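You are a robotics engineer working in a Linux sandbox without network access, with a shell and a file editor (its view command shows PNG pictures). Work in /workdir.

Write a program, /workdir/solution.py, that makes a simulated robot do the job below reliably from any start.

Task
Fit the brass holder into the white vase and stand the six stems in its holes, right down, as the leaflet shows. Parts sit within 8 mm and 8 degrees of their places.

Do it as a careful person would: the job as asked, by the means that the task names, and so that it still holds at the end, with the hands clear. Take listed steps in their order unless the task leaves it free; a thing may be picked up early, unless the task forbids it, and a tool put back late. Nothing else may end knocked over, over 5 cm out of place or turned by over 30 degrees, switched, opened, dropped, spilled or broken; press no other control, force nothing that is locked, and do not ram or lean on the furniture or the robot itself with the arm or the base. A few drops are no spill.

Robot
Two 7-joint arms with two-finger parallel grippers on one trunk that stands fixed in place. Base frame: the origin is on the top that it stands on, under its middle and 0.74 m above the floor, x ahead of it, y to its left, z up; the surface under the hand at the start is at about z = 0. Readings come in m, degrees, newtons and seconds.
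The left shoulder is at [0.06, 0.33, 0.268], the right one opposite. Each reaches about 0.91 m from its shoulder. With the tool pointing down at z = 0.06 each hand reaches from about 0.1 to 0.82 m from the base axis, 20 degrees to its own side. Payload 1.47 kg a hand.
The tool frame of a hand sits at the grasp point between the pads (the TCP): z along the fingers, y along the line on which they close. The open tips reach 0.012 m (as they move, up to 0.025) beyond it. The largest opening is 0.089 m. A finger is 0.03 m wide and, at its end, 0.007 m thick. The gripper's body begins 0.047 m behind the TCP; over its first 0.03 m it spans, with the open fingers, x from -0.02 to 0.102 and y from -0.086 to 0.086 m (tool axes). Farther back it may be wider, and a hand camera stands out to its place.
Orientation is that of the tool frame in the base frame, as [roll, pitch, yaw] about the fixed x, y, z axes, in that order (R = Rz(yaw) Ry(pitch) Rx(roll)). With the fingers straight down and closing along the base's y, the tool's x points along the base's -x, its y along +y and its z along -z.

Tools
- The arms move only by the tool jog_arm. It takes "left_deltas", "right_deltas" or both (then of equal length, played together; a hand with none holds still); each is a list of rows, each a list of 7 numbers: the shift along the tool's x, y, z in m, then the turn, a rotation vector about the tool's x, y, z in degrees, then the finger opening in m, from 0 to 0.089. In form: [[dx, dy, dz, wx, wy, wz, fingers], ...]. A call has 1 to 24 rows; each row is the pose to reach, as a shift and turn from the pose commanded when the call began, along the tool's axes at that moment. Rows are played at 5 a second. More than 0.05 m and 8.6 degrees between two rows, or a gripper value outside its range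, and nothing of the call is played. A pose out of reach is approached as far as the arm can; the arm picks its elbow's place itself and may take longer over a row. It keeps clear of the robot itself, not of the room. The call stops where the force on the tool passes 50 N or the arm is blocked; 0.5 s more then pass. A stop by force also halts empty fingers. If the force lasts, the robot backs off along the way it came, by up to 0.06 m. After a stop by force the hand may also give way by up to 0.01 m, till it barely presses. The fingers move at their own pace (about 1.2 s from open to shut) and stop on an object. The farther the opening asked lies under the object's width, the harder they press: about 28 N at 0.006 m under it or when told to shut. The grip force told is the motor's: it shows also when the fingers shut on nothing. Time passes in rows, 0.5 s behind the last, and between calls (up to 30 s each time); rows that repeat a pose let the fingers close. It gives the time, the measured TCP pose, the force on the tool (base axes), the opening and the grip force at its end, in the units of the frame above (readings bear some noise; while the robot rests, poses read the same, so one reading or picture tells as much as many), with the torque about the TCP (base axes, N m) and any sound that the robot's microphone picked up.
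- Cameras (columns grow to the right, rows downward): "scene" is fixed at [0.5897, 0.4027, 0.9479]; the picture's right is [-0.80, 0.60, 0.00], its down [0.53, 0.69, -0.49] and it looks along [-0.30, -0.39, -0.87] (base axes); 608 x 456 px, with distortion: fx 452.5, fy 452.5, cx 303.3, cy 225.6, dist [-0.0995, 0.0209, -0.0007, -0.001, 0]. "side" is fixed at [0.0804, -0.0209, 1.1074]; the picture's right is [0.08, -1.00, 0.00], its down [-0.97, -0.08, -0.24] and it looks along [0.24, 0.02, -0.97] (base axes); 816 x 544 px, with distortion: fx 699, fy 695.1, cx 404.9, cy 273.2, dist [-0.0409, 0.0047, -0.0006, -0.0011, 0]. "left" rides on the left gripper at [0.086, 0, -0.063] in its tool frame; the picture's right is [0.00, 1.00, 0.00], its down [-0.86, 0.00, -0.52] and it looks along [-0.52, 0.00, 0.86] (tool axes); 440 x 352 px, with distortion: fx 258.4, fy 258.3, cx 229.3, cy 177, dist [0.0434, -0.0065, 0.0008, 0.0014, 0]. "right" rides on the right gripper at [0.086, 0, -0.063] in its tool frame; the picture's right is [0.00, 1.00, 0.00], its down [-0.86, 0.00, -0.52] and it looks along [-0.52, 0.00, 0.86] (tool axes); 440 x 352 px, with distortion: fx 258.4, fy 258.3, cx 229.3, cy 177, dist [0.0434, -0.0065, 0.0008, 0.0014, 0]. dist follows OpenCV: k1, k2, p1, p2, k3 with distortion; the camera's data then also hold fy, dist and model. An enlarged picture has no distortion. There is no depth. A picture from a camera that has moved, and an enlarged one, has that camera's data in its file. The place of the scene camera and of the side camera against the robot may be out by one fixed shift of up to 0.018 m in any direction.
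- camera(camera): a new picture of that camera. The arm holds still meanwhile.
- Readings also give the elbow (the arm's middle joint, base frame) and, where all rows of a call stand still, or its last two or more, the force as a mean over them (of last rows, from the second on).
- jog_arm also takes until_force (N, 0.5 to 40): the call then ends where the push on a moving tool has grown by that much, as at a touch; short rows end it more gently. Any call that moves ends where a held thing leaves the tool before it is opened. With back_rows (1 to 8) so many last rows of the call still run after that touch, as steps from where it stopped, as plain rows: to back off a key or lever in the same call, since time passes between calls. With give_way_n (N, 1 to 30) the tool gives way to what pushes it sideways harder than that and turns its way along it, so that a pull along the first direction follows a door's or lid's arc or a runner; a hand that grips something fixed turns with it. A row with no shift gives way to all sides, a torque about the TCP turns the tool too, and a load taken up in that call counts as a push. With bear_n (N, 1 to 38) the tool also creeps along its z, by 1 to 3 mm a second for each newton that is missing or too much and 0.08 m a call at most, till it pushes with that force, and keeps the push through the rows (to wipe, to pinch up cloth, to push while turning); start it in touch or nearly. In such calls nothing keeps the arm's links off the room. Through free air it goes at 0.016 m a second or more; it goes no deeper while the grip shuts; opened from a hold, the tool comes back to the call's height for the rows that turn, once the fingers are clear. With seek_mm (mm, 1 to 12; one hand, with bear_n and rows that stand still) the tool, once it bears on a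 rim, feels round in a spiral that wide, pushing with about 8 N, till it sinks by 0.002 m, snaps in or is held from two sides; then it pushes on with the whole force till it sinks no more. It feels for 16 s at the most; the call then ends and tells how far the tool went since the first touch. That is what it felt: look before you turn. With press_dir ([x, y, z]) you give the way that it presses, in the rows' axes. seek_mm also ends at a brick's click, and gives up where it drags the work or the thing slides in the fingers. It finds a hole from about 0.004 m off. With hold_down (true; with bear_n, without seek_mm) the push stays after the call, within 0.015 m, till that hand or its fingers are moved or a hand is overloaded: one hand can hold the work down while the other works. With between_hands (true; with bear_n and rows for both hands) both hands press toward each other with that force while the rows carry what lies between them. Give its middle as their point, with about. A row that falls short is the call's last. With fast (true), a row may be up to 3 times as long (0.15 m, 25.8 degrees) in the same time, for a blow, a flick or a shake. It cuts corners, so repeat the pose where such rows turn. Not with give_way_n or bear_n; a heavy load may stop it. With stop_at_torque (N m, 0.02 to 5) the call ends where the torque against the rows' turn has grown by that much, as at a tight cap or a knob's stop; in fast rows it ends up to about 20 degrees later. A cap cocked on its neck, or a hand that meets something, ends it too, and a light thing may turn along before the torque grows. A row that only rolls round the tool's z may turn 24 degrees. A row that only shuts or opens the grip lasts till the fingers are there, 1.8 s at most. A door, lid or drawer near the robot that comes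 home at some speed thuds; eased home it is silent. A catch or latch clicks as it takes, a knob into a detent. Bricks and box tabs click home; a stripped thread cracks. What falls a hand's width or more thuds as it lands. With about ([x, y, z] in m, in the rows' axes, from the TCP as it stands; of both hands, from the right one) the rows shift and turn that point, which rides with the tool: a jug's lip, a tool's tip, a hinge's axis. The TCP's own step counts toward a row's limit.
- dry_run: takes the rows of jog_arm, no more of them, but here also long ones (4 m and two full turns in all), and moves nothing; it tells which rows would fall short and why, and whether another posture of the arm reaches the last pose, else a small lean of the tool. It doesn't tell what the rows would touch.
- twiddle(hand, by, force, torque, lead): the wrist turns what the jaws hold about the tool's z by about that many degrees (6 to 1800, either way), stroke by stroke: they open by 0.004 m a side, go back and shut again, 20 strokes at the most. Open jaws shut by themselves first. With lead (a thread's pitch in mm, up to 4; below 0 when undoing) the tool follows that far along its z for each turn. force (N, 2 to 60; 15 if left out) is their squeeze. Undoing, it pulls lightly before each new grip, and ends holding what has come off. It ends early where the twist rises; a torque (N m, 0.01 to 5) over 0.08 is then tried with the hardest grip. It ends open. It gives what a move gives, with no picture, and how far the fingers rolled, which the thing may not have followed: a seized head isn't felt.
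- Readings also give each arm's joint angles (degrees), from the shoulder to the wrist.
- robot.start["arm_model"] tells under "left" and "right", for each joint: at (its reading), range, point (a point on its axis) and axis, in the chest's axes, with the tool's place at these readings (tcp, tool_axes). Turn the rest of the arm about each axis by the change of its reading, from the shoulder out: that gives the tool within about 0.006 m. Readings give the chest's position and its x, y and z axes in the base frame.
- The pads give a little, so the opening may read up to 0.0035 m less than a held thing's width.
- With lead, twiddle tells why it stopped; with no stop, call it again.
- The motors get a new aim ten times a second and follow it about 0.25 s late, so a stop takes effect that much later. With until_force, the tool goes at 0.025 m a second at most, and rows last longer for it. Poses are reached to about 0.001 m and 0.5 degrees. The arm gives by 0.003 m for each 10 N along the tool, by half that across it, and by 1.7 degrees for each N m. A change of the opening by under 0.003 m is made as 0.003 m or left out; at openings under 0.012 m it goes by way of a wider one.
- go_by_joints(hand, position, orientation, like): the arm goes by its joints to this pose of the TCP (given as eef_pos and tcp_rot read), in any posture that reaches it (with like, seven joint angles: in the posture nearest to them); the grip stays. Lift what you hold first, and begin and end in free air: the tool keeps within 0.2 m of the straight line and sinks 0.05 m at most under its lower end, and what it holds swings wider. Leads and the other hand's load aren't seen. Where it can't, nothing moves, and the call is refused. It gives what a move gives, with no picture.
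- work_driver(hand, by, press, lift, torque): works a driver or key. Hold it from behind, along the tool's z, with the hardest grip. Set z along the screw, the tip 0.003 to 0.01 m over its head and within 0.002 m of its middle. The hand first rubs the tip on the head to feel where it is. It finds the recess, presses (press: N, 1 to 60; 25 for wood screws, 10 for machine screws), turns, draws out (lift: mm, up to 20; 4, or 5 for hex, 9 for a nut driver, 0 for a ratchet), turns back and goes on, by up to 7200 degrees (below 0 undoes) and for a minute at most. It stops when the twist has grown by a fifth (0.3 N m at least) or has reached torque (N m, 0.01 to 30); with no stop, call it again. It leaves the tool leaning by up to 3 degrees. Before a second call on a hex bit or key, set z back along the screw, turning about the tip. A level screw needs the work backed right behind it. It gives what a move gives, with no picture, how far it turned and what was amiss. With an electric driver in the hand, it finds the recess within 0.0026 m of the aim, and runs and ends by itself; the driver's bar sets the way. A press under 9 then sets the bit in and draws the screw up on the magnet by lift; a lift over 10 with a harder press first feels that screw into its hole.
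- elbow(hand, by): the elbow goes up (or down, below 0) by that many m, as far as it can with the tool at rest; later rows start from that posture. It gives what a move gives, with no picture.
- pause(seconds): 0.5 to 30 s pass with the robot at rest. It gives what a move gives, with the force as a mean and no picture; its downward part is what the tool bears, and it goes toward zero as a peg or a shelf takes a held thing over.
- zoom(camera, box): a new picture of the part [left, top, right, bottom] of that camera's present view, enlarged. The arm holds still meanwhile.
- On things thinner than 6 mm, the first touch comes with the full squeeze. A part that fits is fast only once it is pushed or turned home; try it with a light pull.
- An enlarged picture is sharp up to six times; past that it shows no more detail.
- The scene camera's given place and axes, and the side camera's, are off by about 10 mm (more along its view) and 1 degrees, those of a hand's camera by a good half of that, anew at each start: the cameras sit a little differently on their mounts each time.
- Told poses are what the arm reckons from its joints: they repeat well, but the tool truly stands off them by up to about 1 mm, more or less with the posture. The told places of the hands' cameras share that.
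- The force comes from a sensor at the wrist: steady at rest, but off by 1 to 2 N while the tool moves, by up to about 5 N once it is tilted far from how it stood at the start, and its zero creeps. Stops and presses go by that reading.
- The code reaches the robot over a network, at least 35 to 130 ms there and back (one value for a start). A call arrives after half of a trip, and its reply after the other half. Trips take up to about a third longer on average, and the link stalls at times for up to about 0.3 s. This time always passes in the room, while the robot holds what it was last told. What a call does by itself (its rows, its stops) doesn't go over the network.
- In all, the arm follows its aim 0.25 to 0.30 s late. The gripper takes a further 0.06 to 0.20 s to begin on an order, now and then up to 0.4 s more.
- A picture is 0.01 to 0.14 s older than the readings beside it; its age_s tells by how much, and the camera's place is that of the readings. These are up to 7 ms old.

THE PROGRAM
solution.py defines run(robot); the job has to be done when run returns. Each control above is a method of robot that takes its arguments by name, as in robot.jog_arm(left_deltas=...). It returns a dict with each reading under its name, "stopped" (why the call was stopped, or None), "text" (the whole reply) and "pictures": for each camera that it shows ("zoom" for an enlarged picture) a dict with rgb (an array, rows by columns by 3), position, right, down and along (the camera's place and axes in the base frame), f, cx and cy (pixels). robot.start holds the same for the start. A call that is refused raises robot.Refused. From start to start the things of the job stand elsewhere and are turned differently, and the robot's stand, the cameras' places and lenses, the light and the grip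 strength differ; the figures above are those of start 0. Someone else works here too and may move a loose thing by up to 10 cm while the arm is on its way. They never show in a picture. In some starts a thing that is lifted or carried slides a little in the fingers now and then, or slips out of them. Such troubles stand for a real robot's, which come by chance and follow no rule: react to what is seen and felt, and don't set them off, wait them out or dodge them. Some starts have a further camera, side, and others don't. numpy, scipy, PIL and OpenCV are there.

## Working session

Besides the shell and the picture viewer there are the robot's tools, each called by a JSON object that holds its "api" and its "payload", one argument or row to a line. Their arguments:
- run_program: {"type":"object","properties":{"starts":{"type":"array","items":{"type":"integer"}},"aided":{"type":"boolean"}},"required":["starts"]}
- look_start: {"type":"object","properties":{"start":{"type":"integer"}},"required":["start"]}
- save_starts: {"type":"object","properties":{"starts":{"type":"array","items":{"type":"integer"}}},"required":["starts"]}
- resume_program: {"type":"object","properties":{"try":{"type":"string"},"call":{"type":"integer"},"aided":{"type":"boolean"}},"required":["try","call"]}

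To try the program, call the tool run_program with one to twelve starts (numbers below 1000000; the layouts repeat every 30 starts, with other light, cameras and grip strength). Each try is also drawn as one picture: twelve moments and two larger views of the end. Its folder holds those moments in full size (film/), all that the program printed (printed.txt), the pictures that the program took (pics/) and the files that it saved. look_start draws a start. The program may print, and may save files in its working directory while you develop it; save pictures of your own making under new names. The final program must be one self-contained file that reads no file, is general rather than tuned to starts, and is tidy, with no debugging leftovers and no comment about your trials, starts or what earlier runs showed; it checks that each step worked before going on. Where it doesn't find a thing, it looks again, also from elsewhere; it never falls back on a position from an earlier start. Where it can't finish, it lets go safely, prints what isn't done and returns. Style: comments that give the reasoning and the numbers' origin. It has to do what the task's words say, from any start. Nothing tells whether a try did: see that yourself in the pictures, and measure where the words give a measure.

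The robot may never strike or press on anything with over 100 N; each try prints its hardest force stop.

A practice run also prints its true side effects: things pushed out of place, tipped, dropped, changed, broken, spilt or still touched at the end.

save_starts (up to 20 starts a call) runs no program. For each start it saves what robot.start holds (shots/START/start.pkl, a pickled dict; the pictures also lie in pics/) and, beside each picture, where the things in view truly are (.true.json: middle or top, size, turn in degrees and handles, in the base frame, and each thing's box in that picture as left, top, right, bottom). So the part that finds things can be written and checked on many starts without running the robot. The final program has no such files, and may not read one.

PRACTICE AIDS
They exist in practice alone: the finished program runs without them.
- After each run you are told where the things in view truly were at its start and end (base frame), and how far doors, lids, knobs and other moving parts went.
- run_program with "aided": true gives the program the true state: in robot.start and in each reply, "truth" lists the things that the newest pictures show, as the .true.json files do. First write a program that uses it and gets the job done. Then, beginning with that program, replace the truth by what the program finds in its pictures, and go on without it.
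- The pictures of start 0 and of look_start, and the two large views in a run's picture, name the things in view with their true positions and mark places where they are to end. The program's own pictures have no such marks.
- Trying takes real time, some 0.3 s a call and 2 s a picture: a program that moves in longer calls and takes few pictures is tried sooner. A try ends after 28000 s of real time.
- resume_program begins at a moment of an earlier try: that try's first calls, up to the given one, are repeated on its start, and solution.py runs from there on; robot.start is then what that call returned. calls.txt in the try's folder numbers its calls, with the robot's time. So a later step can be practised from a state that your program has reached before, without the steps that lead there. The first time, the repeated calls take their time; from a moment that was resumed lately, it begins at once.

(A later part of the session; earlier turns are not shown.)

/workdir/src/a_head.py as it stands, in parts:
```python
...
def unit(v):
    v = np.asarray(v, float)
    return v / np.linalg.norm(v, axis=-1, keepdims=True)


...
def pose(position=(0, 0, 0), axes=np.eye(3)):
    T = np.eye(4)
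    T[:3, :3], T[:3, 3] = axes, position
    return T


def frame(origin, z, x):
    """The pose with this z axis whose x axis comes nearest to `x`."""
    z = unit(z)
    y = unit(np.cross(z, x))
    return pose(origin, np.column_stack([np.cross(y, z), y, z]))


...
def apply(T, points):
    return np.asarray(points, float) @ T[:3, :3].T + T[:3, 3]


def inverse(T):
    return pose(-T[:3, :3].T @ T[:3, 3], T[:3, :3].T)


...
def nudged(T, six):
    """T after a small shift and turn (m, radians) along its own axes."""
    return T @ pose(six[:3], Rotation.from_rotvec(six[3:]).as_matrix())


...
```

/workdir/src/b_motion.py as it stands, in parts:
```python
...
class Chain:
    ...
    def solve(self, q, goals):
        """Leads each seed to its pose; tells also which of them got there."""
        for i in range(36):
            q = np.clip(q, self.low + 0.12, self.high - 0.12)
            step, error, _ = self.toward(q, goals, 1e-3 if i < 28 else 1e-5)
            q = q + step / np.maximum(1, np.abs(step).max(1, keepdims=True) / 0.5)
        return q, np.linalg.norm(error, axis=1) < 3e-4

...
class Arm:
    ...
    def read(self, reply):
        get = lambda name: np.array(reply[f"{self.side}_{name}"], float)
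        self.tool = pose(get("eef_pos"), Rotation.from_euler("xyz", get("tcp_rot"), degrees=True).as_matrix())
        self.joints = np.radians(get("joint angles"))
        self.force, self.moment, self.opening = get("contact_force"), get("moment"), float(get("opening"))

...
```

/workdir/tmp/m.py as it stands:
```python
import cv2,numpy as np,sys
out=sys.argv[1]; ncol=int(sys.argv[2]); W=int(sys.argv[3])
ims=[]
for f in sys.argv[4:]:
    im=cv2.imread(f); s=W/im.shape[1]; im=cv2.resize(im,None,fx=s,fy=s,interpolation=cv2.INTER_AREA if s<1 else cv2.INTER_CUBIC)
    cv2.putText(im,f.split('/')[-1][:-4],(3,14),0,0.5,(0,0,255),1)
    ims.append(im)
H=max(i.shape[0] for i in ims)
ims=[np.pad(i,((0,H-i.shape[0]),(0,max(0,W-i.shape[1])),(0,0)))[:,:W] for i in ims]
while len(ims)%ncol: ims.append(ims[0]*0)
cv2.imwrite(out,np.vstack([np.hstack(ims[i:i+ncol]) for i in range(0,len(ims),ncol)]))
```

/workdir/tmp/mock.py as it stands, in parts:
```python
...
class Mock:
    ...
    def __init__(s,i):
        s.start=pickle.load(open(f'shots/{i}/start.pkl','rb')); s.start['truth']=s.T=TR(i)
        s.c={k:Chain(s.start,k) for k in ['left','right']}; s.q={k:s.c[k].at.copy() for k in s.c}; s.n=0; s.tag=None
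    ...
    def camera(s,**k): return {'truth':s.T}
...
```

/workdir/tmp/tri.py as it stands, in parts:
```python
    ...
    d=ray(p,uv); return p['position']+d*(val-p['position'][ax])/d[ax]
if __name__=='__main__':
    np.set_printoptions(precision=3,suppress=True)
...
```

```bash
cd /workdir; for s in 32 41 37; do echo == $s; grep -vE "swing|travel|^costs|^\{" runs/009_start$s/printed.txt | sed -n '5,32p' | cut -c1-330 | grep -A14 "holder carried"; grep -E "DEPTH|REFUSED" runs/009_start$s/printed.txt; done; ls runs/009_start37
```

```text
== 32
holder carried {'name': 'brass stem holder', 'centre': [0.441, -0.064, 0.186], 'size': [0.166, 0.052, 0.046], 'yaw': 172.0, 'tilt': 7, 'foot_top_z': [0.154, 0.218]} [ 0.4408 -0.0648  0.2193] 0.0528
right jog t 37.6 [ 0.4247 -0.1741  0.1699] err [-0.3 -0.1 -0.1] f [-0.1 -0.3 -1.6] m [0.05 0.   0.01] op 0.0528 None
right jog t 38.6 [ 0.4252 -0.1742  0.1465] err [ 0.2 -0.2  0.5] f [-0.4 -0.1 -1.1] m [ 0.02 -0.09  0.  ] op 0.0528 None
CHANGED holder_pre {'name': 'brass stem holder', 'centre': [0.425, -0.173, 0.113], 'size': [0.166, 0.052, 0.046], 'yaw': 172.0, 'tilt': 6, 'foot_top_z': [0.081, 0.145]}
holder pre {'name': 'brass stem holder', 'centre': [0.425, -0.173, 0.113], 'size': [0.166, 0.052, 0.046], 'yaw': 172.0, 'tilt': 6, 'foot_top_z': [0.081, 0.145]} {'name': 'white vase', 'centre': [0.425, -0.174, 0.043], 'size': [0.168, 0.056, 0.085], 'yaw': 172.0, 'tilt': 0, 'foot_top_z': [0.0, 0.085]}
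right jog t 40.2 [ 0.4258 -0.1747  0.1345] err [ 0.8 -0.7 28.5] f [-0.4  0.1 -1.6] m [-0.02 -0.05  0.01] op 0.0524 stopped in row 5 (right hand): the force on the tool changed by as much as was asked; the commanded pose now lies on the row's line, as far along as the tool got
JAMMED
right jog t 40.9 [ 0.4251 -0.1744  0.136 ] err [-0.7  0.3 -0.5] f [-0.8 -1.1 -1.8] m [-0.08 -0.05  0.02] op 0.0524 None
right jog t 58.9 [ 0.4281 -0.1771  0.1263] err [  2.3  -2.4 -10.2] f [-0.7  2.7 -1. ] m [ 0.09 -0.13 -0.05] op 0.0519 stopped in row 5 (right hand): it sank and bears again, or is held from two sides; the commanded pose is now the measured one
right jog t 60.1 [ 0.4286 -0.1778  0.1265] err [ 0.5 -0.7  0.2] f [-0.4  0.   0.6] m [ 0.01 -0.06  0.  ] op 0.0756 None
right jog t 61.5 [ 0.4285 -0.1778  0.227 ] err [ 0.4 -0.7  0.7] f [-0.3  0.7  0.3] m [-0.08 -0.05  0.01] op 0.0756 None
CHANGED holder_seated {'name': 'brass stem holder', 'centre': [0.427, -0.175, 0.093], 'size': [0.166, 0.052, 0.046], 'yaw': 170.0, 'tilt': 12, 'foot_top_z': [0.054, 0.132]}
holder seated {'name': 'brass stem holder', 'centre': [0.427, -0.175, 0.093], 'size': [0.166, 0.052, 0.046], 'yaw': 170.0, 'tilt': 12, 'foot_top_z': [0.054, 0.132]} {'name': 'white vase', 'centre': [0.426, -0.174, 0.043], 'size': [0.168, 0.056, 0.085], 'yaw': 170.0, 'tilt': 0, 'foot_top_z': [0.0, 0.085]}
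right jog t 64.1 [ 0.4285 -0.1778  0.2265] err [ 0.4 -0.7  0.2] f [-0.3  0.1  0.2] m [-0.01 -0.05  0.  ] op 0.0295 None
right jog t 67.4 [ 0.3082 -0.3129  0.1248] err [-0.   0.4 -0.4] f [-0.8 -0.2 -0.6] m [ 0.03 -0.03 -0.01] op 0.0295 None
DEPTH long 3 [ 0.0013 -0.0006 -0.0062]
DEPTH long 2 [-0.0002 -0.001   0.0115]
DEPTH flower 1 [0.0005 0.0005 0.0097]
== 41
holder carried {'name': 'brass stem holder', 'centre': [0.276, 0.083, 0.185], 'size': [0.166, 0.052, 0.046], 'yaw': 15.0, 'tilt': 7, 'foot_top_z': [0.152, 0.217]} [0.2759 0.0823 0.2195] 0.052
right jog t 42.4 [ 0.3037 -0.024   0.1702] err [-0.3  0.   0.2] f [-0.1  0.  -1.5] m [ 0.    0.   -0.01] op 0.052 None
right jog t 43.5 [ 0.3039 -0.0245  0.1462] err [-0.1 -0.5  0.2] f [ 0.  -0.4 -1.2] m [-0.03 -0.05  0.03] op 0.052 None
CHANGED holder_pre {'name': 'brass stem holder', 'centre': [0.305, -0.024, 0.111], 'size': [0.166, 0.052, 0.046], 'yaw': 15.0, 'tilt': 7, 'foot_top_z': [0.078, 0.144]}
holder pre {'name': 'brass stem holder', 'centre': [0.305, -0.024, 0.111], 'size': [0.166, 0.052, 0.046], 'yaw': 15.0, 'tilt': 7, 'foot_top_z': [0.078, 0.144]} {'name': 'white vase', 'centre': [0.304, -0.024, 0.043], 'size': [0.168, 0.056, 0.085], 'yaw': -165.0, 'tilt': 0, 'foot_top_z': [0.0, 0.085]}
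right jog t 45.2 [ 0.3038 -0.0243  0.1338] err [-0.2 -0.3 27.8] f [-0.5 -0.2 -1.3] m [ 0.01 -0.02 -0.01] op 0.052 stopped in row 5 (right hand): the force on the tool changed by as much as was asked; the commanded pose now lies on the row's line, as far along as the tool got
JAMMED
right jog t 46.1 [ 0.3041 -0.0241  0.1358] err [0.3 0.2 0. ] f [-0.2 -0.2 -1.4] m [ 0.03 -0.01  0.  ] op 0.052 None
right jog t 56.5 [ 0.2996 -0.0266  0.1321] err [-4.2 -2.3 -3.7] f [ 0.  -0.2  0.6] m [ 0.01 -0.01 -0.03] op 0.052 stopped in row 5 (right hand): it sank and bears again, or is held from two sides; the commanded pose is now the measured one
right jog t 57.7 [ 0.2996 -0.0266  0.132 ] err [ 0.   0.  -0.1] f [0.2 0.1 0.4] m [0.   0.03 0.  ] op 0.0755 None
right jog t 59.2 [ 0.2994 -0.0269  0.2318] err [-0.2 -0.3 -0.3] f [0.2 0.1 0. ] m [-0.02  0.03 -0.01] op 0.0755 None
CHANGED holder_seated {'name': 'brass stem holder', 'centre': [0.302, -0.027, 0.093], 'size': [0.166, 0.052, 0.046], 'yaw': 15.0, 'tilt': 12, 'foot_top_z': [0.054, 0.132]}
holder seated {'name': 'brass stem holder', 'centre': [0.302, -0.027, 0.093], 'size': [0.166, 0.052, 0.046], 'yaw': 15.0, 'tilt': 12, 'foot_top_z': [0.054, 0.132]} {'name': 'white vase', 'centre': [0.302, -0.026, 0.043], 'size': [0.168, 0.056, 0.085], 'yaw': -165.0, 'tilt': 0, 'foot_top_z': [0.0, 0.085]}
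right jog t 61.6 [ 0.2996 -0.0267  0.2316] err [ 0.  -0.1 -0.5] f [ 0.2 -0.2  0.3] m [0.03 0.03 0.  ] op 0.0296 None
right jog t 68.4 [ 0.2891 -0.2881  0.1247] err [-0.2 -0.1 -0.5] f [-1.4  0.7  0.2] m [-0.08 -0.19  0.09] op 0.0296 None
DEPTH long 3 [ 0.0021 -0.      0.0012]
DEPTH long 2 [ 0.0012 -0.0006 -0.0053]
DEPTH flower 1 [ 0.0003 -0.0003 -0.0059]
== 37
holder carried {'name': 'brass stem holder', 'centre': [0.202, -0.098, 0.186], 'size': [0.166, 0.052, 0.046], 'yaw': 86.0, 'tilt': 0, 'foot_top_z': [0.163, 0.209]} [ 0.202  -0.0975  0.2198] 0.0521
right jog t 43.5 [ 0.3116 -0.1047  0.1699] err [-0.4  0.3 -0.1] f [-0.1  0.  -1.2] m [ 0.   -0.01  0.  ] op 0.0521 None
right jog t 44.5 [ 0.3115 -0.1055  0.1461] err [-0.5 -0.5  0.1] f [ 0.  -0.1 -1. ] m [ 0.01  0.01 -0.01] op 0.0521 None
CHANGED holder_pre {'name': 'brass stem holder', 'centre': [0.312, -0.106, 0.112], 'size': [0.166, 0.052, 0.046], 'yaw': 86.0, 'tilt': 0, 'foot_top_z': [0.089, 0.135]}
holder pre {'name': 'brass stem holder', 'centre': [0.312, -0.106, 0.112], 'size': [0.166, 0.052, 0.046], 'yaw': 86.0, 'tilt': 0, 'foot_top_z': [0.089, 0.135]} {'name': 'white vase', 'centre': [0.312, -0.105, 0.043], 'size': [0.168, 0.056, 0.085], 'yaw': 86.0, 'tilt': 0, 'foot_top_z': [0.0, 0.085]}
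right jog t 45.8 [ 0.3119 -0.105   0.1399] err [-0.1  0.  33.9] f [-0.1  1.7 -1.9] m [0.13 0.02 0.03] op 0.0521 stopped in row 3 (right hand): the force on the tool changed by as much as was asked; the commanded pose now lies on the row's line, as far along as the tool got
JAMMED
right jog t 46.6 [ 0.312  -0.1049  0.1427] err [0.1 0.1 0.8] f [-0.1 -0.1 -1.2] m [ 0.01 -0.02  0.  ] op 0.0521 None
right jog t 65.8 [ 0.3107 -0.1073  0.1086] err [ -1.2  -2.3 -33.3] f [-0.2 -4.7  7. ] m [-0.23  0.17 -0.34] op 0.0521 None
right jog t 67.5 [ 0.3107 -0.1073  0.1085] err [ 0.   0.  -0.1] f [0.1 0.  0.1] m [0.   0.01 0.  ] op 0.0751 None
right jog t 68.9 [ 0.3093 -0.1065  0.2063] err [-1.4  0.8 -2.3] f [0.1 0.1 0.2] m [-0.01  0.03 -0.01] op 0.0751 None
CHANGED holder_seated {'name': 'brass stem holder', 'centre': [0.311, -0.109, 0.076], 'size': [0.166, 0.052, 0.046], 'yaw': 84.0, 'tilt': 0, 'foot_top_z': [0.053, 0.099]}
holder seated {'name': 'brass stem holder', 'centre': [0.311, -0.109, 0.076], 'size': [0.166, 0.052, 0.046], 'yaw': 84.0, 'tilt': 0, 'foot_top_z': [0.053, 0.099]} {'name': 'white vase', 'centre': [0.311, -0.109, 0.043], 'size': [0.168, 0.056, 0.085], 'yaw': 83.0, 'tilt': 0, 'foot_top_z': [0.0, 0.085]}
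right jog t 71.3 [ 0.3094 -0.1063  0.206 ] err [ 0.1  0.2 -0.3] f [0.2 0.1 0.1] m [-0.01  0.02 -0.01] op 0.0305 None
right jog t 76.2 [ 0.329  -0.3039  0.1252] err [-0.4  0.1  0.3] f [-0.7 -0.7  1.8] m [ 0.07 -0.27 -0.06] op 0.0305 None
DEPTH long 2 [ 0.0001 -0.0006 -0.0392]
DEPTH long 3 [ 0.      0.0011 -0.0392]
DEPTH flower 4 [-0.0001  0.0004 -0.0416]
DEPTH flower 1 [ 0.0008  0.0002 -0.0418]
DEPTH short 0 [ 0.0004 -0.0002 -0.045 ]
DEPTH short 5 [ 0.0001  0.0002 -0.0452]
calls.txt
film
film.png
pics
printed.txt
record.pkl
solution.py
```

View /workdir/runs/009_start37/film.png

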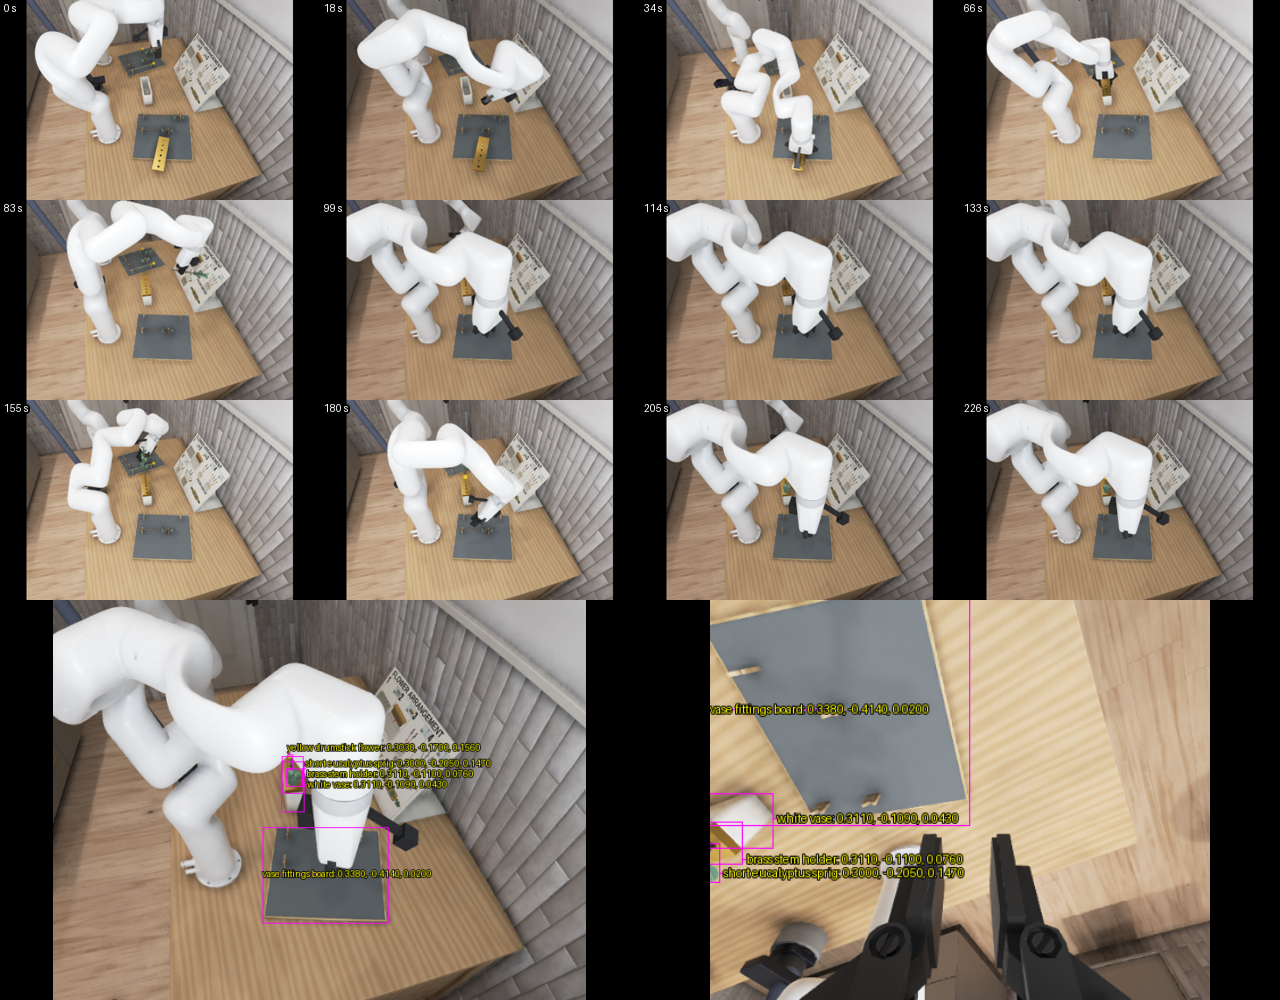

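```bash
cd /workdir && cat > tmp/rec.py <<'EOF'
import pickle,glob,cv2,numpy as np,os
def load(run):
    """list of shots: dict(tag, side, pic, tool, opening, truth, file)"""
    from scipy.spatial.transform import Rotation
    calls=pickle.load(open(f'runs/{run}/record.pkl','rb'))
    files=sorted(f for f in glob.glob(f'runs/{run}/pics/*.png') if not os.path.basename(f).startswith('000_'))
    out=[]; state={}; k=0
    for c in calls:
        r=c['reply']
        for s in ('left','right'):
            if s+'_eef_pos' in r:
                T=np.eye(4); T[:3,3]=r[s+'_eef_pos']; T[:3,:3]=Rotation.from_euler('xyz',r[s+'_tcp_rot'],degrees=True).as_matrix()
                state[s]=(T,r[s+'_opening'])
        for name,p in r['pictures'].items():
            if c['name']=='start': f=f'runs/{run}/pics/000_{name}.png'; side=name
            else: f=files[k]; k+=1; side=c['kw']['camera']
            out.append(Shot(tag=c['tag'] or c['name'],side=side,meta=p,file=f,n=c['n'],truth=r.get('truth'),tool=state.get(side,(None,))[0],opening=state.get(side,(0,0))[1],run=run))
    return out
class Shot:
    def __init__(s,**k): s.__dict__.update(k)
    @property
    def pic(s): return dict(s.meta,rgb=cv2.imread(s.file)[...,::-1].copy())
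    def thing(s,n): 
        t=[t for t in s.truth or [] if n in t['name']]; return t[0] if t else None
EOF
python - <<'EOF'
import sys,os; sys.path.insert(0,'tmp')
from rec import *
fs=[]
for r in ['009_start32','009_start41']:
    fs+=[s.file for s in load(r) if s.tag.startswith('finger')]
print(fs[:3]); os.system('python tmp/m.py tmp/m1.png 3 440 '+' '.join(fs))
EOF
```

```text
['runs/009_start32/pics/001_zoom.png', 'runs/009_start32/pics/002_zoom.png', 'runs/009_start32/pics/004_zoom.png']
```

View /workdir/tmp/m1.png

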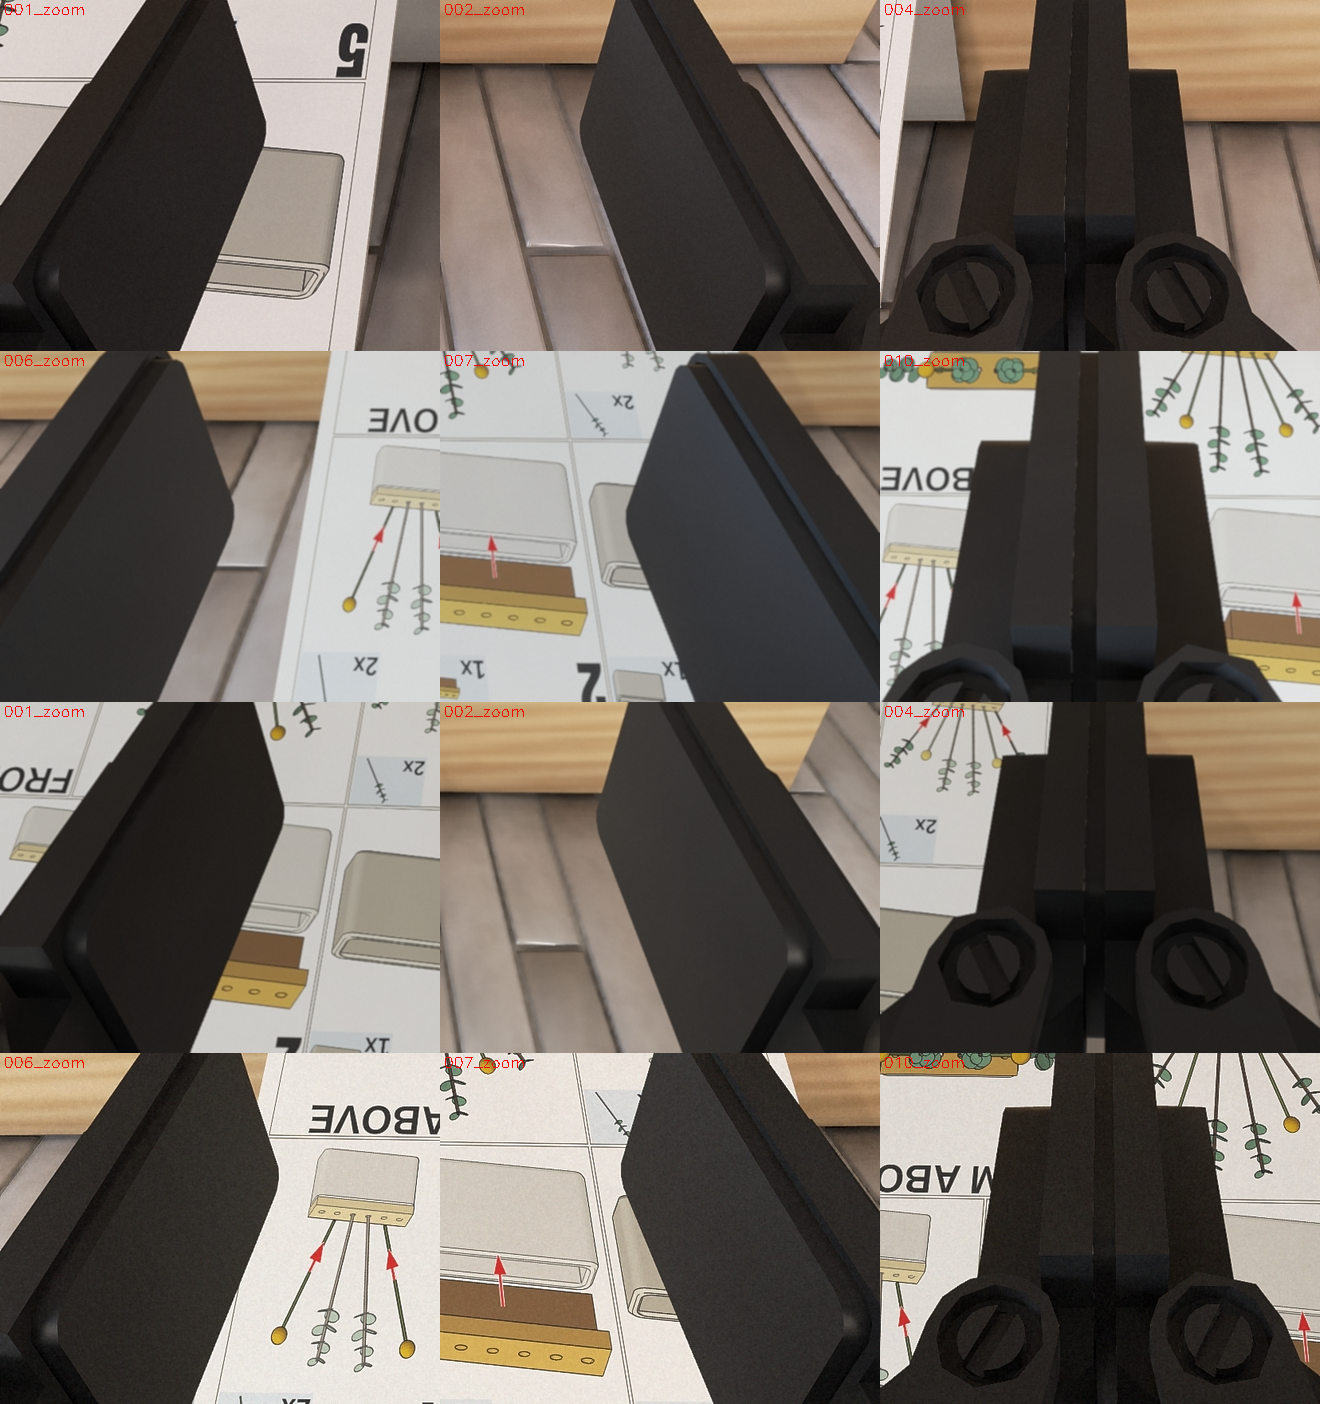

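```bash
cd /workdir && python - <<'EOF'
import sys,os; sys.path.insert(0,'tmp')
from rec import *
exec(open('src/a_head.py').read()); np.set_printoptions(suppress=True,precision=2,linewidth=200)
def told(p): return pose(p['position'],Rotation.from_matrix(np.column_stack([p['right'],p['down'],p['along']])).as_matrix())
N=frame((0.086, 0, -0.063), (-0.517, 0, 0.856), (0, 1, 0))
for r in ['009_start37','009_start41']:
  for side in ['left','right']:
    o=[]
    for s in load(r):
        if s.side==side:
            M=inverse(s.tool)@told(s.meta); o.append(np.r_[(M[:3,3]-N[:3,3])*1000,Rotation.from_matrix(N[:3,:3].T@M[:3,:3]).as_rotvec(degrees=True)])
            if r=='009_start37' and side=='right' and len(o)<30: print(s.tag,o[-1],s.meta['age_s'])
    print(r,side,np.median(o,0),np.std(o,0))
EOF
```

```text
009_start37 left [-0.33 -0.89 -0.05 -0.13  0.02 -0.05] [0.73 0.66 0.56 0.1  0.04 0.06]
start [ 1.01 -0.3  -0.85 -0.15  0.05 -0.01] 0.038
finger_open [ 1.01 -0.4  -0.85 -0.15  0.05 -0.01] 0.042
finger_open [ 1.01 -0.4  -0.85 -0.15  0.05 -0.01] 0.025
finger_shut [ 1.01 -0.3  -0.85 -0.15  0.05 -0.01] 0.034
survey [ 1.09 -0.41 -0.7  -0.06  0.06 -0.06] 0.032
survey [ 0.26 -1.16 -0.88  0.02  0.16 -0.08] 0.035
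survey [ 1.35 -0.24 -0.51 -0.13  0.03 -0.04] 0.025
holder_side [ 0.98  0.43 -1.15 -0.07 -0.02 -0.08] 0.045
holder_over [ 1.12  0.36 -1.15 -0.12 -0.05 -0.16] 0.039
holder_around [ 1.11  0.59 -0.95 -0.14 -0.   -0.1 ] 0.034
holder_gripped [ 0.98  0.54 -1.05 -0.11 -0.01 -0.11] 0.046
holder_lifted [ 0.98  0.54 -1.15 -0.13 -0.   -0.11] 0.031
vase_a [-0.66 -0.81 -0.8   0.04  0.2  -0.02] 0.024
vase_b [-0.54 -0.7  -0.9   0.04  0.12 -0.01] 0.02
holder_pre [-0.53 -0.6  -0.9   0.03  0.14 -0.03] 0.049
holder_seated [-0.42 -0.42 -0.9  -0.    0.18 -0.04] 0.035
stem_side [ 1.21 -1.05 -0.47 -0.12  0.07 -0.04] 0.037
stem_over [ 0.94 -0.93 -0.37 -0.08  0.11 -0.05] 0.032
stem_around [ 1.14 -1.24 -0.17 -0.14  0.02 -0.06] 0.033
stem_gripped [ 1.02 -1.24 -0.37 -0.09  0.08 -0.09] 0.028
stem_lifted [ 0.91 -1.02 -0.23 -0.06  0.06 -0.07] 0.046
hole_look [-0.75  0.48 -0.04  0.08  0.03 -0.08] 0.031
hole_zoom [-0.68  0.49  0.03  0.08  0.03 -0.09] 0.048
stem_zoom [-0.68  0.49  0.03  0.09  0.04 -0.1 ] 0.044
hole_pre [-1.05  0.5  -0.37  0.1   0.09 -0.1 ] 0.039
hole_in [-1.18  0.58  0.12  0.06  0.09 -0.06] 0.045
hole_out [-0.98  0.64 -0.12  0.1   0.07 -0.07] 0.041
stem_side [ 1.16 -0.28 -0.22 -0.14  0.01 -0.05] 0.02
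stem_over [ 1.5  -0.31 -0.06 -0.1   0.04 -0.07] 0.047
009_start37 right [ 0.94 -0.24 -0.35 -0.06  0.06 -0.07] [1.02 0.6  0.37 0.1  0.06 0.04]
009_start41 left [ 0.17 -0.64  0.35 -0.02 -0.07  0.05] [0.28 0.33 0.32 0.05 0.04 0.05]
009_start41 right [ 0.24 -0.35 -0.6  -0.04 -0.04  0.03] [0.63 0.37 0.3  0.04 0.04 0.05]
```

```bash
cd /workdir && python - <<'EOF'
import sys,os; sys.path.insert(0,'tmp')
from rec import *
S=load('009_start37')
fs=[s.file for s in S if s.tag in('survey','holder_side','holder_over','holder_around','holder_lifted','vase_a','vase_b','holder_seated')]
os.system('python tmp/m.py tmp/m1.png 3 440 '+' '.join(fs))
fs=[s.file for s in S if s.tag in('stem_gripped','stem_zoom','hole_zoom','hole_out')]
fs=fs[:4]+fs[8:12]+fs[16:24]
os.system('python tmp/m.py tmp/m2.png 4 350 '+' '.join(fs))
EOF
```

```text
(no output)
```

View /workdir/tmp/m1.png

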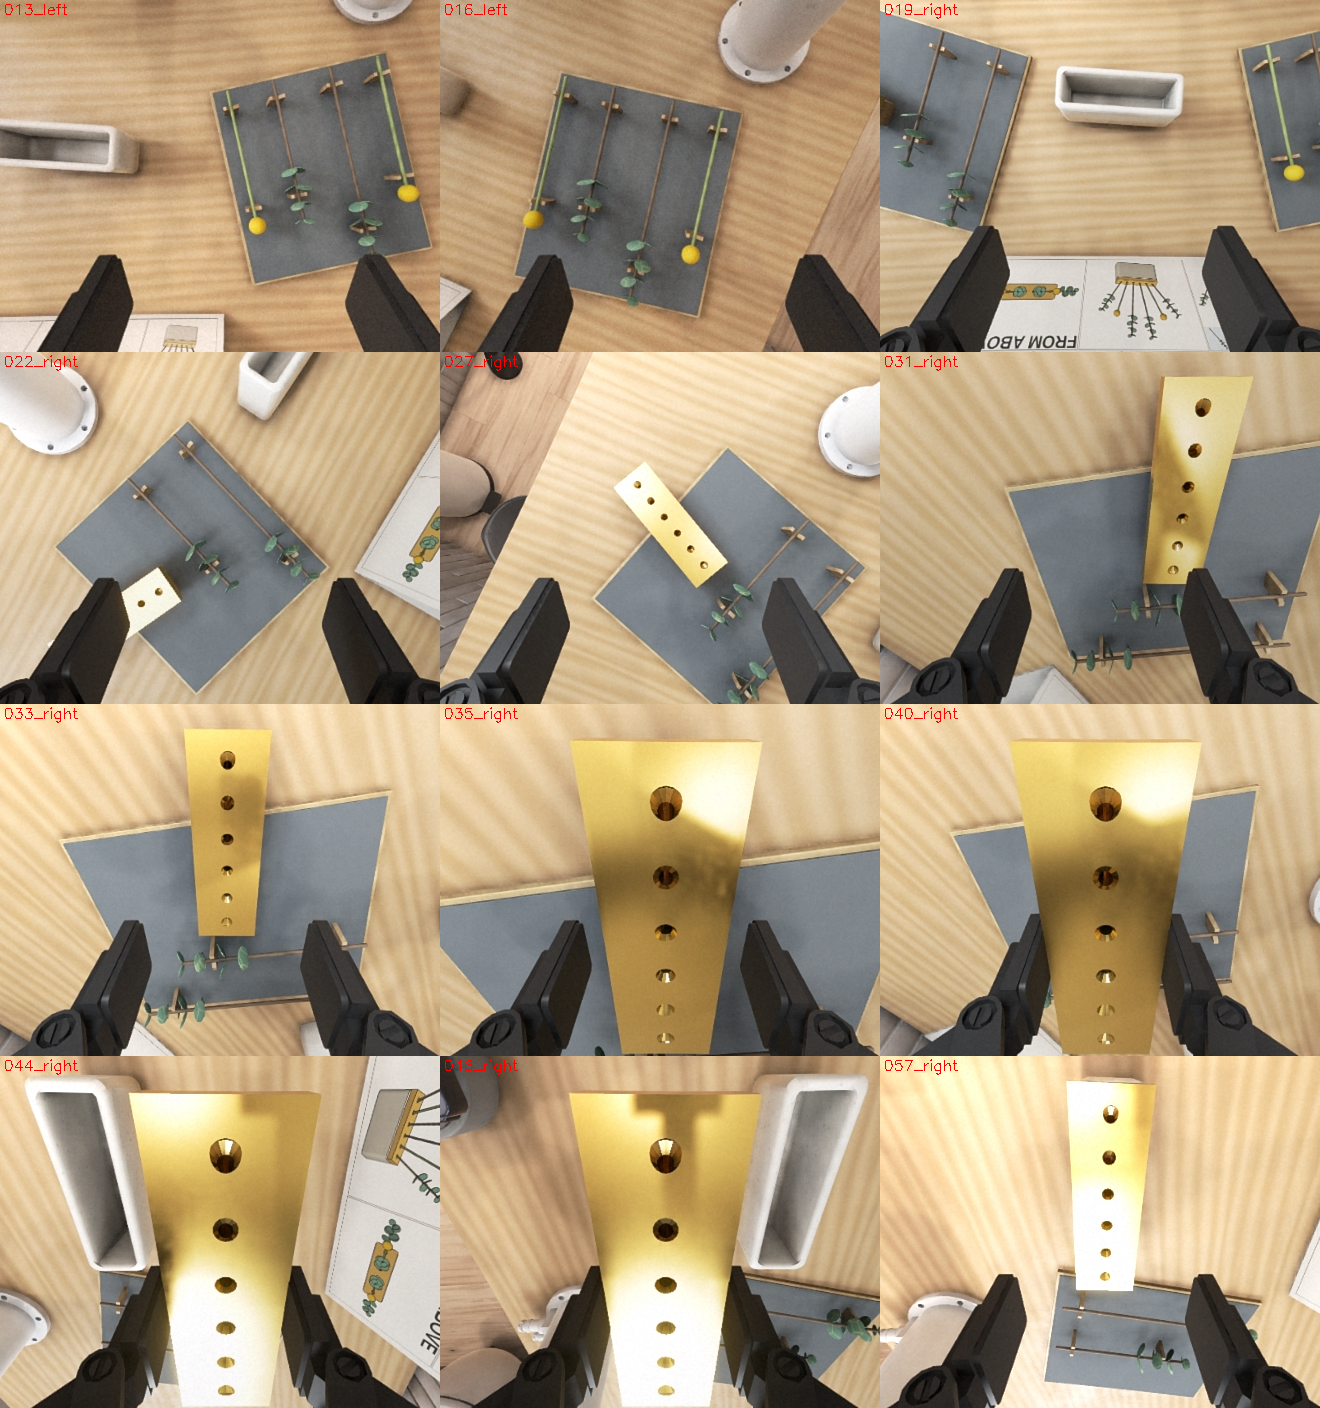

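View /workdir/tmp/m2.png

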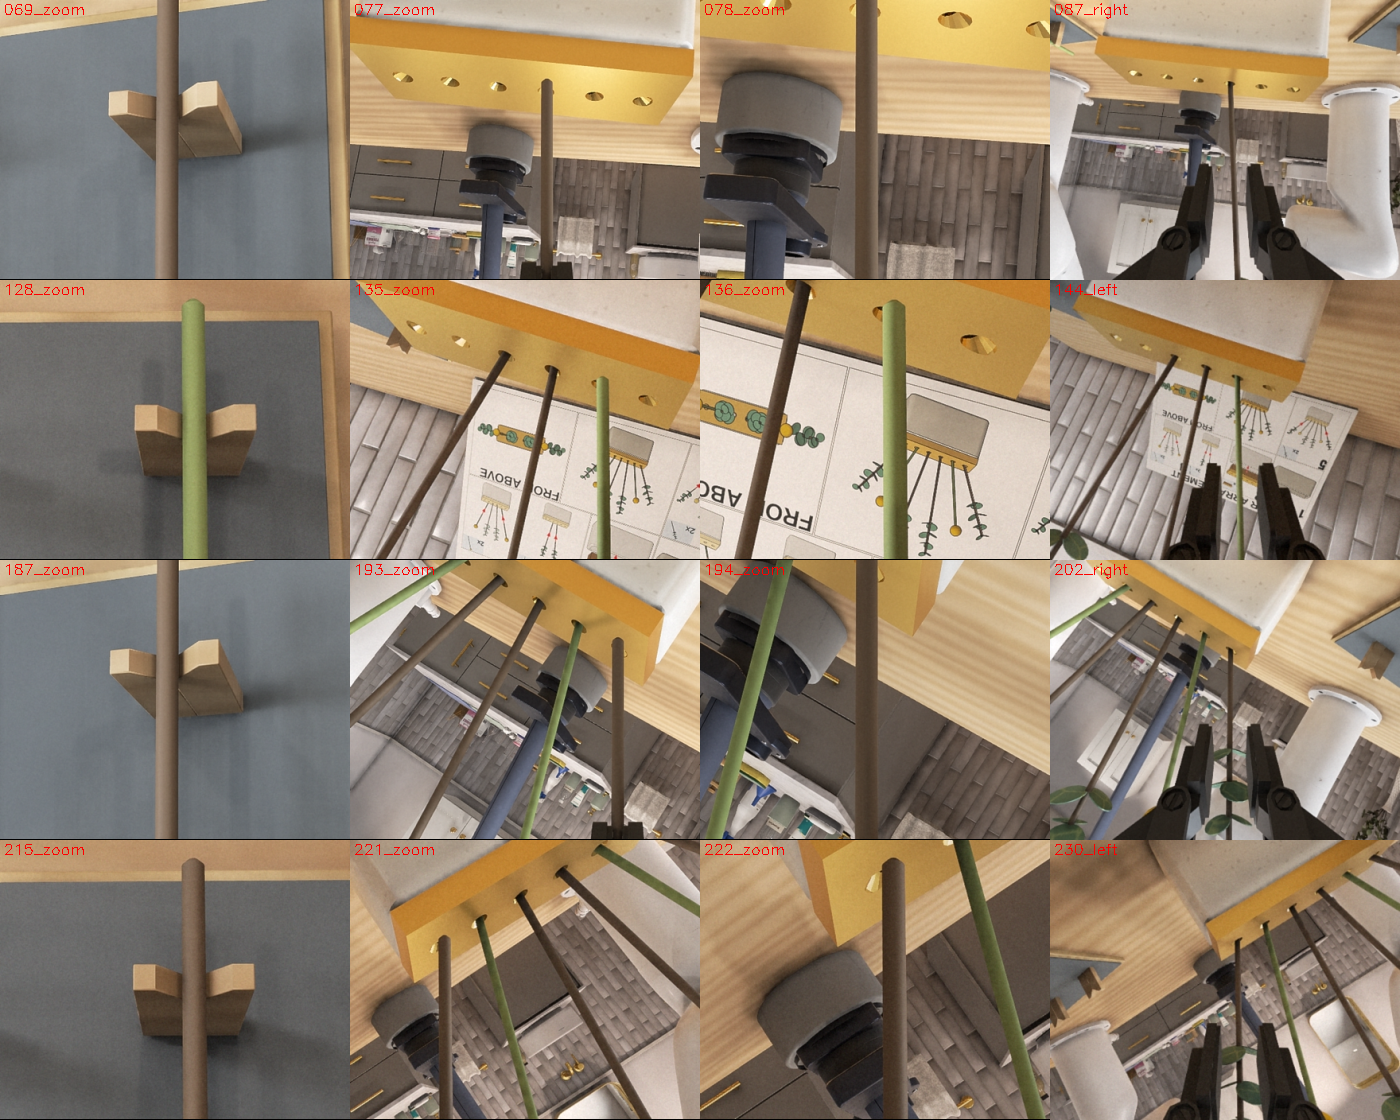

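```bash
cd /workdir && cat > src/c_vision.py <<'EOF'
# ------------------------------------------------------------------ vision

# A hand camera in its tool frame (x right, y down, z along its view), as the data sheet has it.
MOUNT = frame((0.086, 0, -0.063), (-0.517, 0, 0.856), (0, 1, 0))


class View:
    """A picture and the pose of its camera."""

    def __init__(self, picture, camera):
        self.rgb = np.asarray(picture["rgb"], np.float32)
        self.size = np.array(self.rgb.shape[1::-1])
        self.camera, self.eye = camera, camera[:3, 3]
        self.f = np.array([picture["f"], picture.get("fy", picture["f"])])
        self.centre = np.array([picture["cx"], picture["cy"]])
        self.dist = picture.get("dist", np.zeros(5))

    def project(self, points):
        local = apply(inverse(self.camera), points)
        x, y = np.moveaxis(np.clip(local[..., :2] / np.maximum(local[..., 2:], 1e-6), -1.5, 1.5), -1, 0)
        (k1, k2, p1, p2, k3), r2 = self.dist, x * x + y * y
        radial = 1 + r2 * (k1 + r2 * (k2 + r2 * k3))
        return self.centre + self.f * np.stack([x * radial + 2 * p1 * x * y + p2 * (r2 + 2 * x * x),
                                                y * radial + 2 * p2 * x * y + p1 * (r2 + 2 * y * y)], -1)

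    def shows(self, points):
        pixels = self.project(points)
        return ((pixels > 1) & (pixels < self.size - 2)).all(-1)

    def colours(self, points):
        pixels = self.project(points).astype(np.float32)
        flat = pixels.reshape(-1, pixels.shape[-2], 2)
        return cv2.remap(self.rgb, flat, None, cv2.INTER_LINEAR, borderMode=cv2.BORDER_REPLICATE).reshape(
            pixels.shape[:-1] + (3,))

    def pixel(self, point):
        """The size of a pixel at that place."""
        return apply(inverse(self.camera), point)[..., 2] / self.f[0]


def edge(a, b, sign=0, pitch=0.003):
    """Samples of a straight edge: middle, half length as a vector, and whether its left is
    brighter (1), darker (-1) or just other (0) than its right."""
    a, b = np.array(a, float), np.array(b, float)
    count = max(2, round(np.linalg.norm(b - a) / pitch))
    half = (b - a) / count / 2
    return np.c_[np.linspace(a + half, b - half, count), np.tile(half, (count, 1)), np.full(count, sign)]


def contrasts(view, T, edges, offsets):
    """How the colour changes across each edge sample at these offsets, and how a motion of T shifts the sample."""
    edges = edges[view.shows(apply(T, edges[:, :3]))]
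    if not len(edges):
        return np.zeros((0, len(offsets))), np.zeros((0, 6))
    point, half, sign = edges[:, :3], edges[:, 3:6], edges[:, 6:]
    across = unit(np.cross(half, point - apply(inverse(T), view.eye)))
    grid = (point[:, None, None] + across[:, None, None] * offsets[:, None]
            + half[:, None, None] * np.linspace(-0.8, 0.8, 5)[:, None, None])
    blur = max(0.8, 0.8 * np.median(view.pixel(apply(T, point))) / (offsets[1] - offsets[0]))
    step = 2.5 * blur * ndimage.gaussian_filter1d(view.colours(apply(T, grid)).mean(1), blur, axis=1, order=1, mode="nearest")
    height = np.where(sign, np.maximum(0, sign * step.sum(2) / np.sqrt(3)), np.linalg.norm(step, axis=2))
    return height, np.c_[across, np.cross(point, across)]


def fit(views, outline, T, spread, reach=0.012):
    """The pose near T at which a thing's outline lies on the pictures' edges, and the share of it that does.

    `outline` gives the edge samples for a camera's place in the thing's frame; `spread` is the
    uncertainty of T along and about its own axes. Many guesses slide to the nearest edges; the
    best one is refined on a finer scale."""
    spread, moved = np.array(spread, float), np.zeros(6)
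    for reach, guesses in ((reach, 200), (0.003, 30), (0.0015, 1)):
        offsets = np.linspace(-reach, reach, 81)
        step, index = reach / 40, np.arange(81)
        height, J = (np.concatenate(part) for part in zip(*[
            contrasts(view, T, outline(apply(inverse(T), view.eye)), offsets) for view in views]))
        if len(J) < 12:
            return T, 0.0
        before, after = np.roll(height, 1, 1), np.roll(height, -1, 1)
        peak = (height >= before) & (height > after) & (height > 7) & (index % 80 > 0)
        exact = offsets + step * (after - before) / np.maximum(2 * (2 * height - before - after), 1e-6)
        strength = np.where(peak, height / (height + 20), 0).astype(np.float32)
        rows = np.arange(len(J))
        x = np.random.default_rng(0).normal(0, 1, (guesses, 6)) * np.minimum(spread, reach / 2 / np.abs(J).max(0).clip(1e-3))
        x[0] = 0
        for width in (6, 3, 1.5) if guesses > 1 else (10, 6):
            pull = strength[:, None, :] * np.exp(-0.5 * ((index - index[:, None]) / width) ** 2).astype(np.float32)
            best, weight = pull.argmax(2), pull.max(2)
            for _ in range(4):
                at = np.clip(np.rint(x @ J.T / step).astype(int) + 40, 0, 80)
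                # Neighbouring samples err alike, so each counts as good to 0.5 mm only.
                w = weight[rows, at] / 0.0005 ** 2
                target = np.where(w > 0, exact[rows, best[rows, at]], 0)
                x = np.linalg.solve((J.T * w[:, None]) @ J + np.diag(spread ** -2.0),
                                    ((w * target) @ J - moved / spread ** 2)[..., None])[..., 0]
        k = np.argmax(weight[rows, at].sum(1) - 0.5 * (((moved + x) / spread) ** 2).sum(1))
        T, moved = nudged(T, x[k]), moved + x[k]
    return T, float(np.mean((np.abs(target[k] - J @ x[k]) < 0.0005) & (weight[rows, at[k]] > 0.05)))


EOF
cat > tmp/fing.py <<'EOF'
import sys,pickle; sys.path.insert(0,'tmp')
exec(open('src/a_head.py').read()); exec(open('src/c_vision.py').read()); np.set_printoptions(suppress=True,precision=3,linewidth=200)
from rec import *
def draw(view,T,edges,name,scale=2):
    im=cv2.resize(view.rgb[...,::-1].astype(np.uint8),None,fx=scale,fy=scale,interpolation=cv2.INTER_CUBIC)
    for u,v in view.project(apply(T,edges[:,:3])): cv2.circle(im,(int(((u+.5)*scale-.5)*16),int(((v+.5)*scale-.5)*16)),16,(0,0,255),-1,cv2.LINE_AA,4)
    if name: cv2.imwrite(name,im)
    return im
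def model(p):
    y,ztip,xfar,xnear,yout=p[:5]; sb,sc=p[5:7]
    L=[((0.011,y,ztip),(-0.011,y,ztip)),((xfar,y,0.008),(xfar,y+sb*0.03,-0.022)),((xnear,yout+sc*0.016,-0.006),(xnear,yout,0.010))]
    return np.concatenate([edge(a,b,-1,0.0012) for a,b in L]+[edge(np.array(b)*(1,-1,1),np.array(a)*(1,-1,1),-1,0.0012) for a,b in L])
if __name__=='__main__':
    p=[0.0445,0.012,-0.015,0.015,0.0515,0,0]
    E=model(p); ims=[]
    for i in range(4):
        s=pickle.load(open(f'shots/{i}/start.pkl','rb')); v=View(s['pictures']['left'],MOUNT)
        for sg in (1,-1):
            E[:,6]=sg; T,q=fit([v],lambda e:E,np.eye(4),[0.004]*3+[0.008]*3); print(i,sg,q,T[:3,3]*1000,Rotation.from_matrix(T[:3,:3]).as_rotvec(degrees=True))
            if sg==1 or q>best[1]: best=(T,q)
        ims.append(draw(v,best[0],E,None,3)[560:])
    cv2.imwrite('tmp/m1.png',np.vstack(ims[:3]))
EOF
python tmp/fing.py
```

```text
0 1 0.40425531914893614 [ 0.745 -2.662 -2.9  ] [-0.066 -0.019  0.093]
0 -1 1.0 [2.062 3.875 4.91 ] [ 0.411  0.094 -0.295]
1 1 0.34408602150537637 [-6.275  4.079 -0.736] [ 0.015 -0.014  0.017]
1 -1 1.0 [2.392 1.597 2.462] [ 0.435  0.036 -0.107]
2 1 0.25892857142857145 [4.83  3.325 6.488] [-0.095  0.019  0.038]
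2 -1 0.9591836734693877 [ 0.056 -0.851 -0.676] [ 0.304  0.073 -0.147]
3 1 0.3939393939393939 [ 0.647 -3.281 -0.819] [-0.079  0.03   0.071]
3 -1 0.9896907216494846 [ 2.323  3.287 -2.452] [-0.248  0.052  0.266]
```

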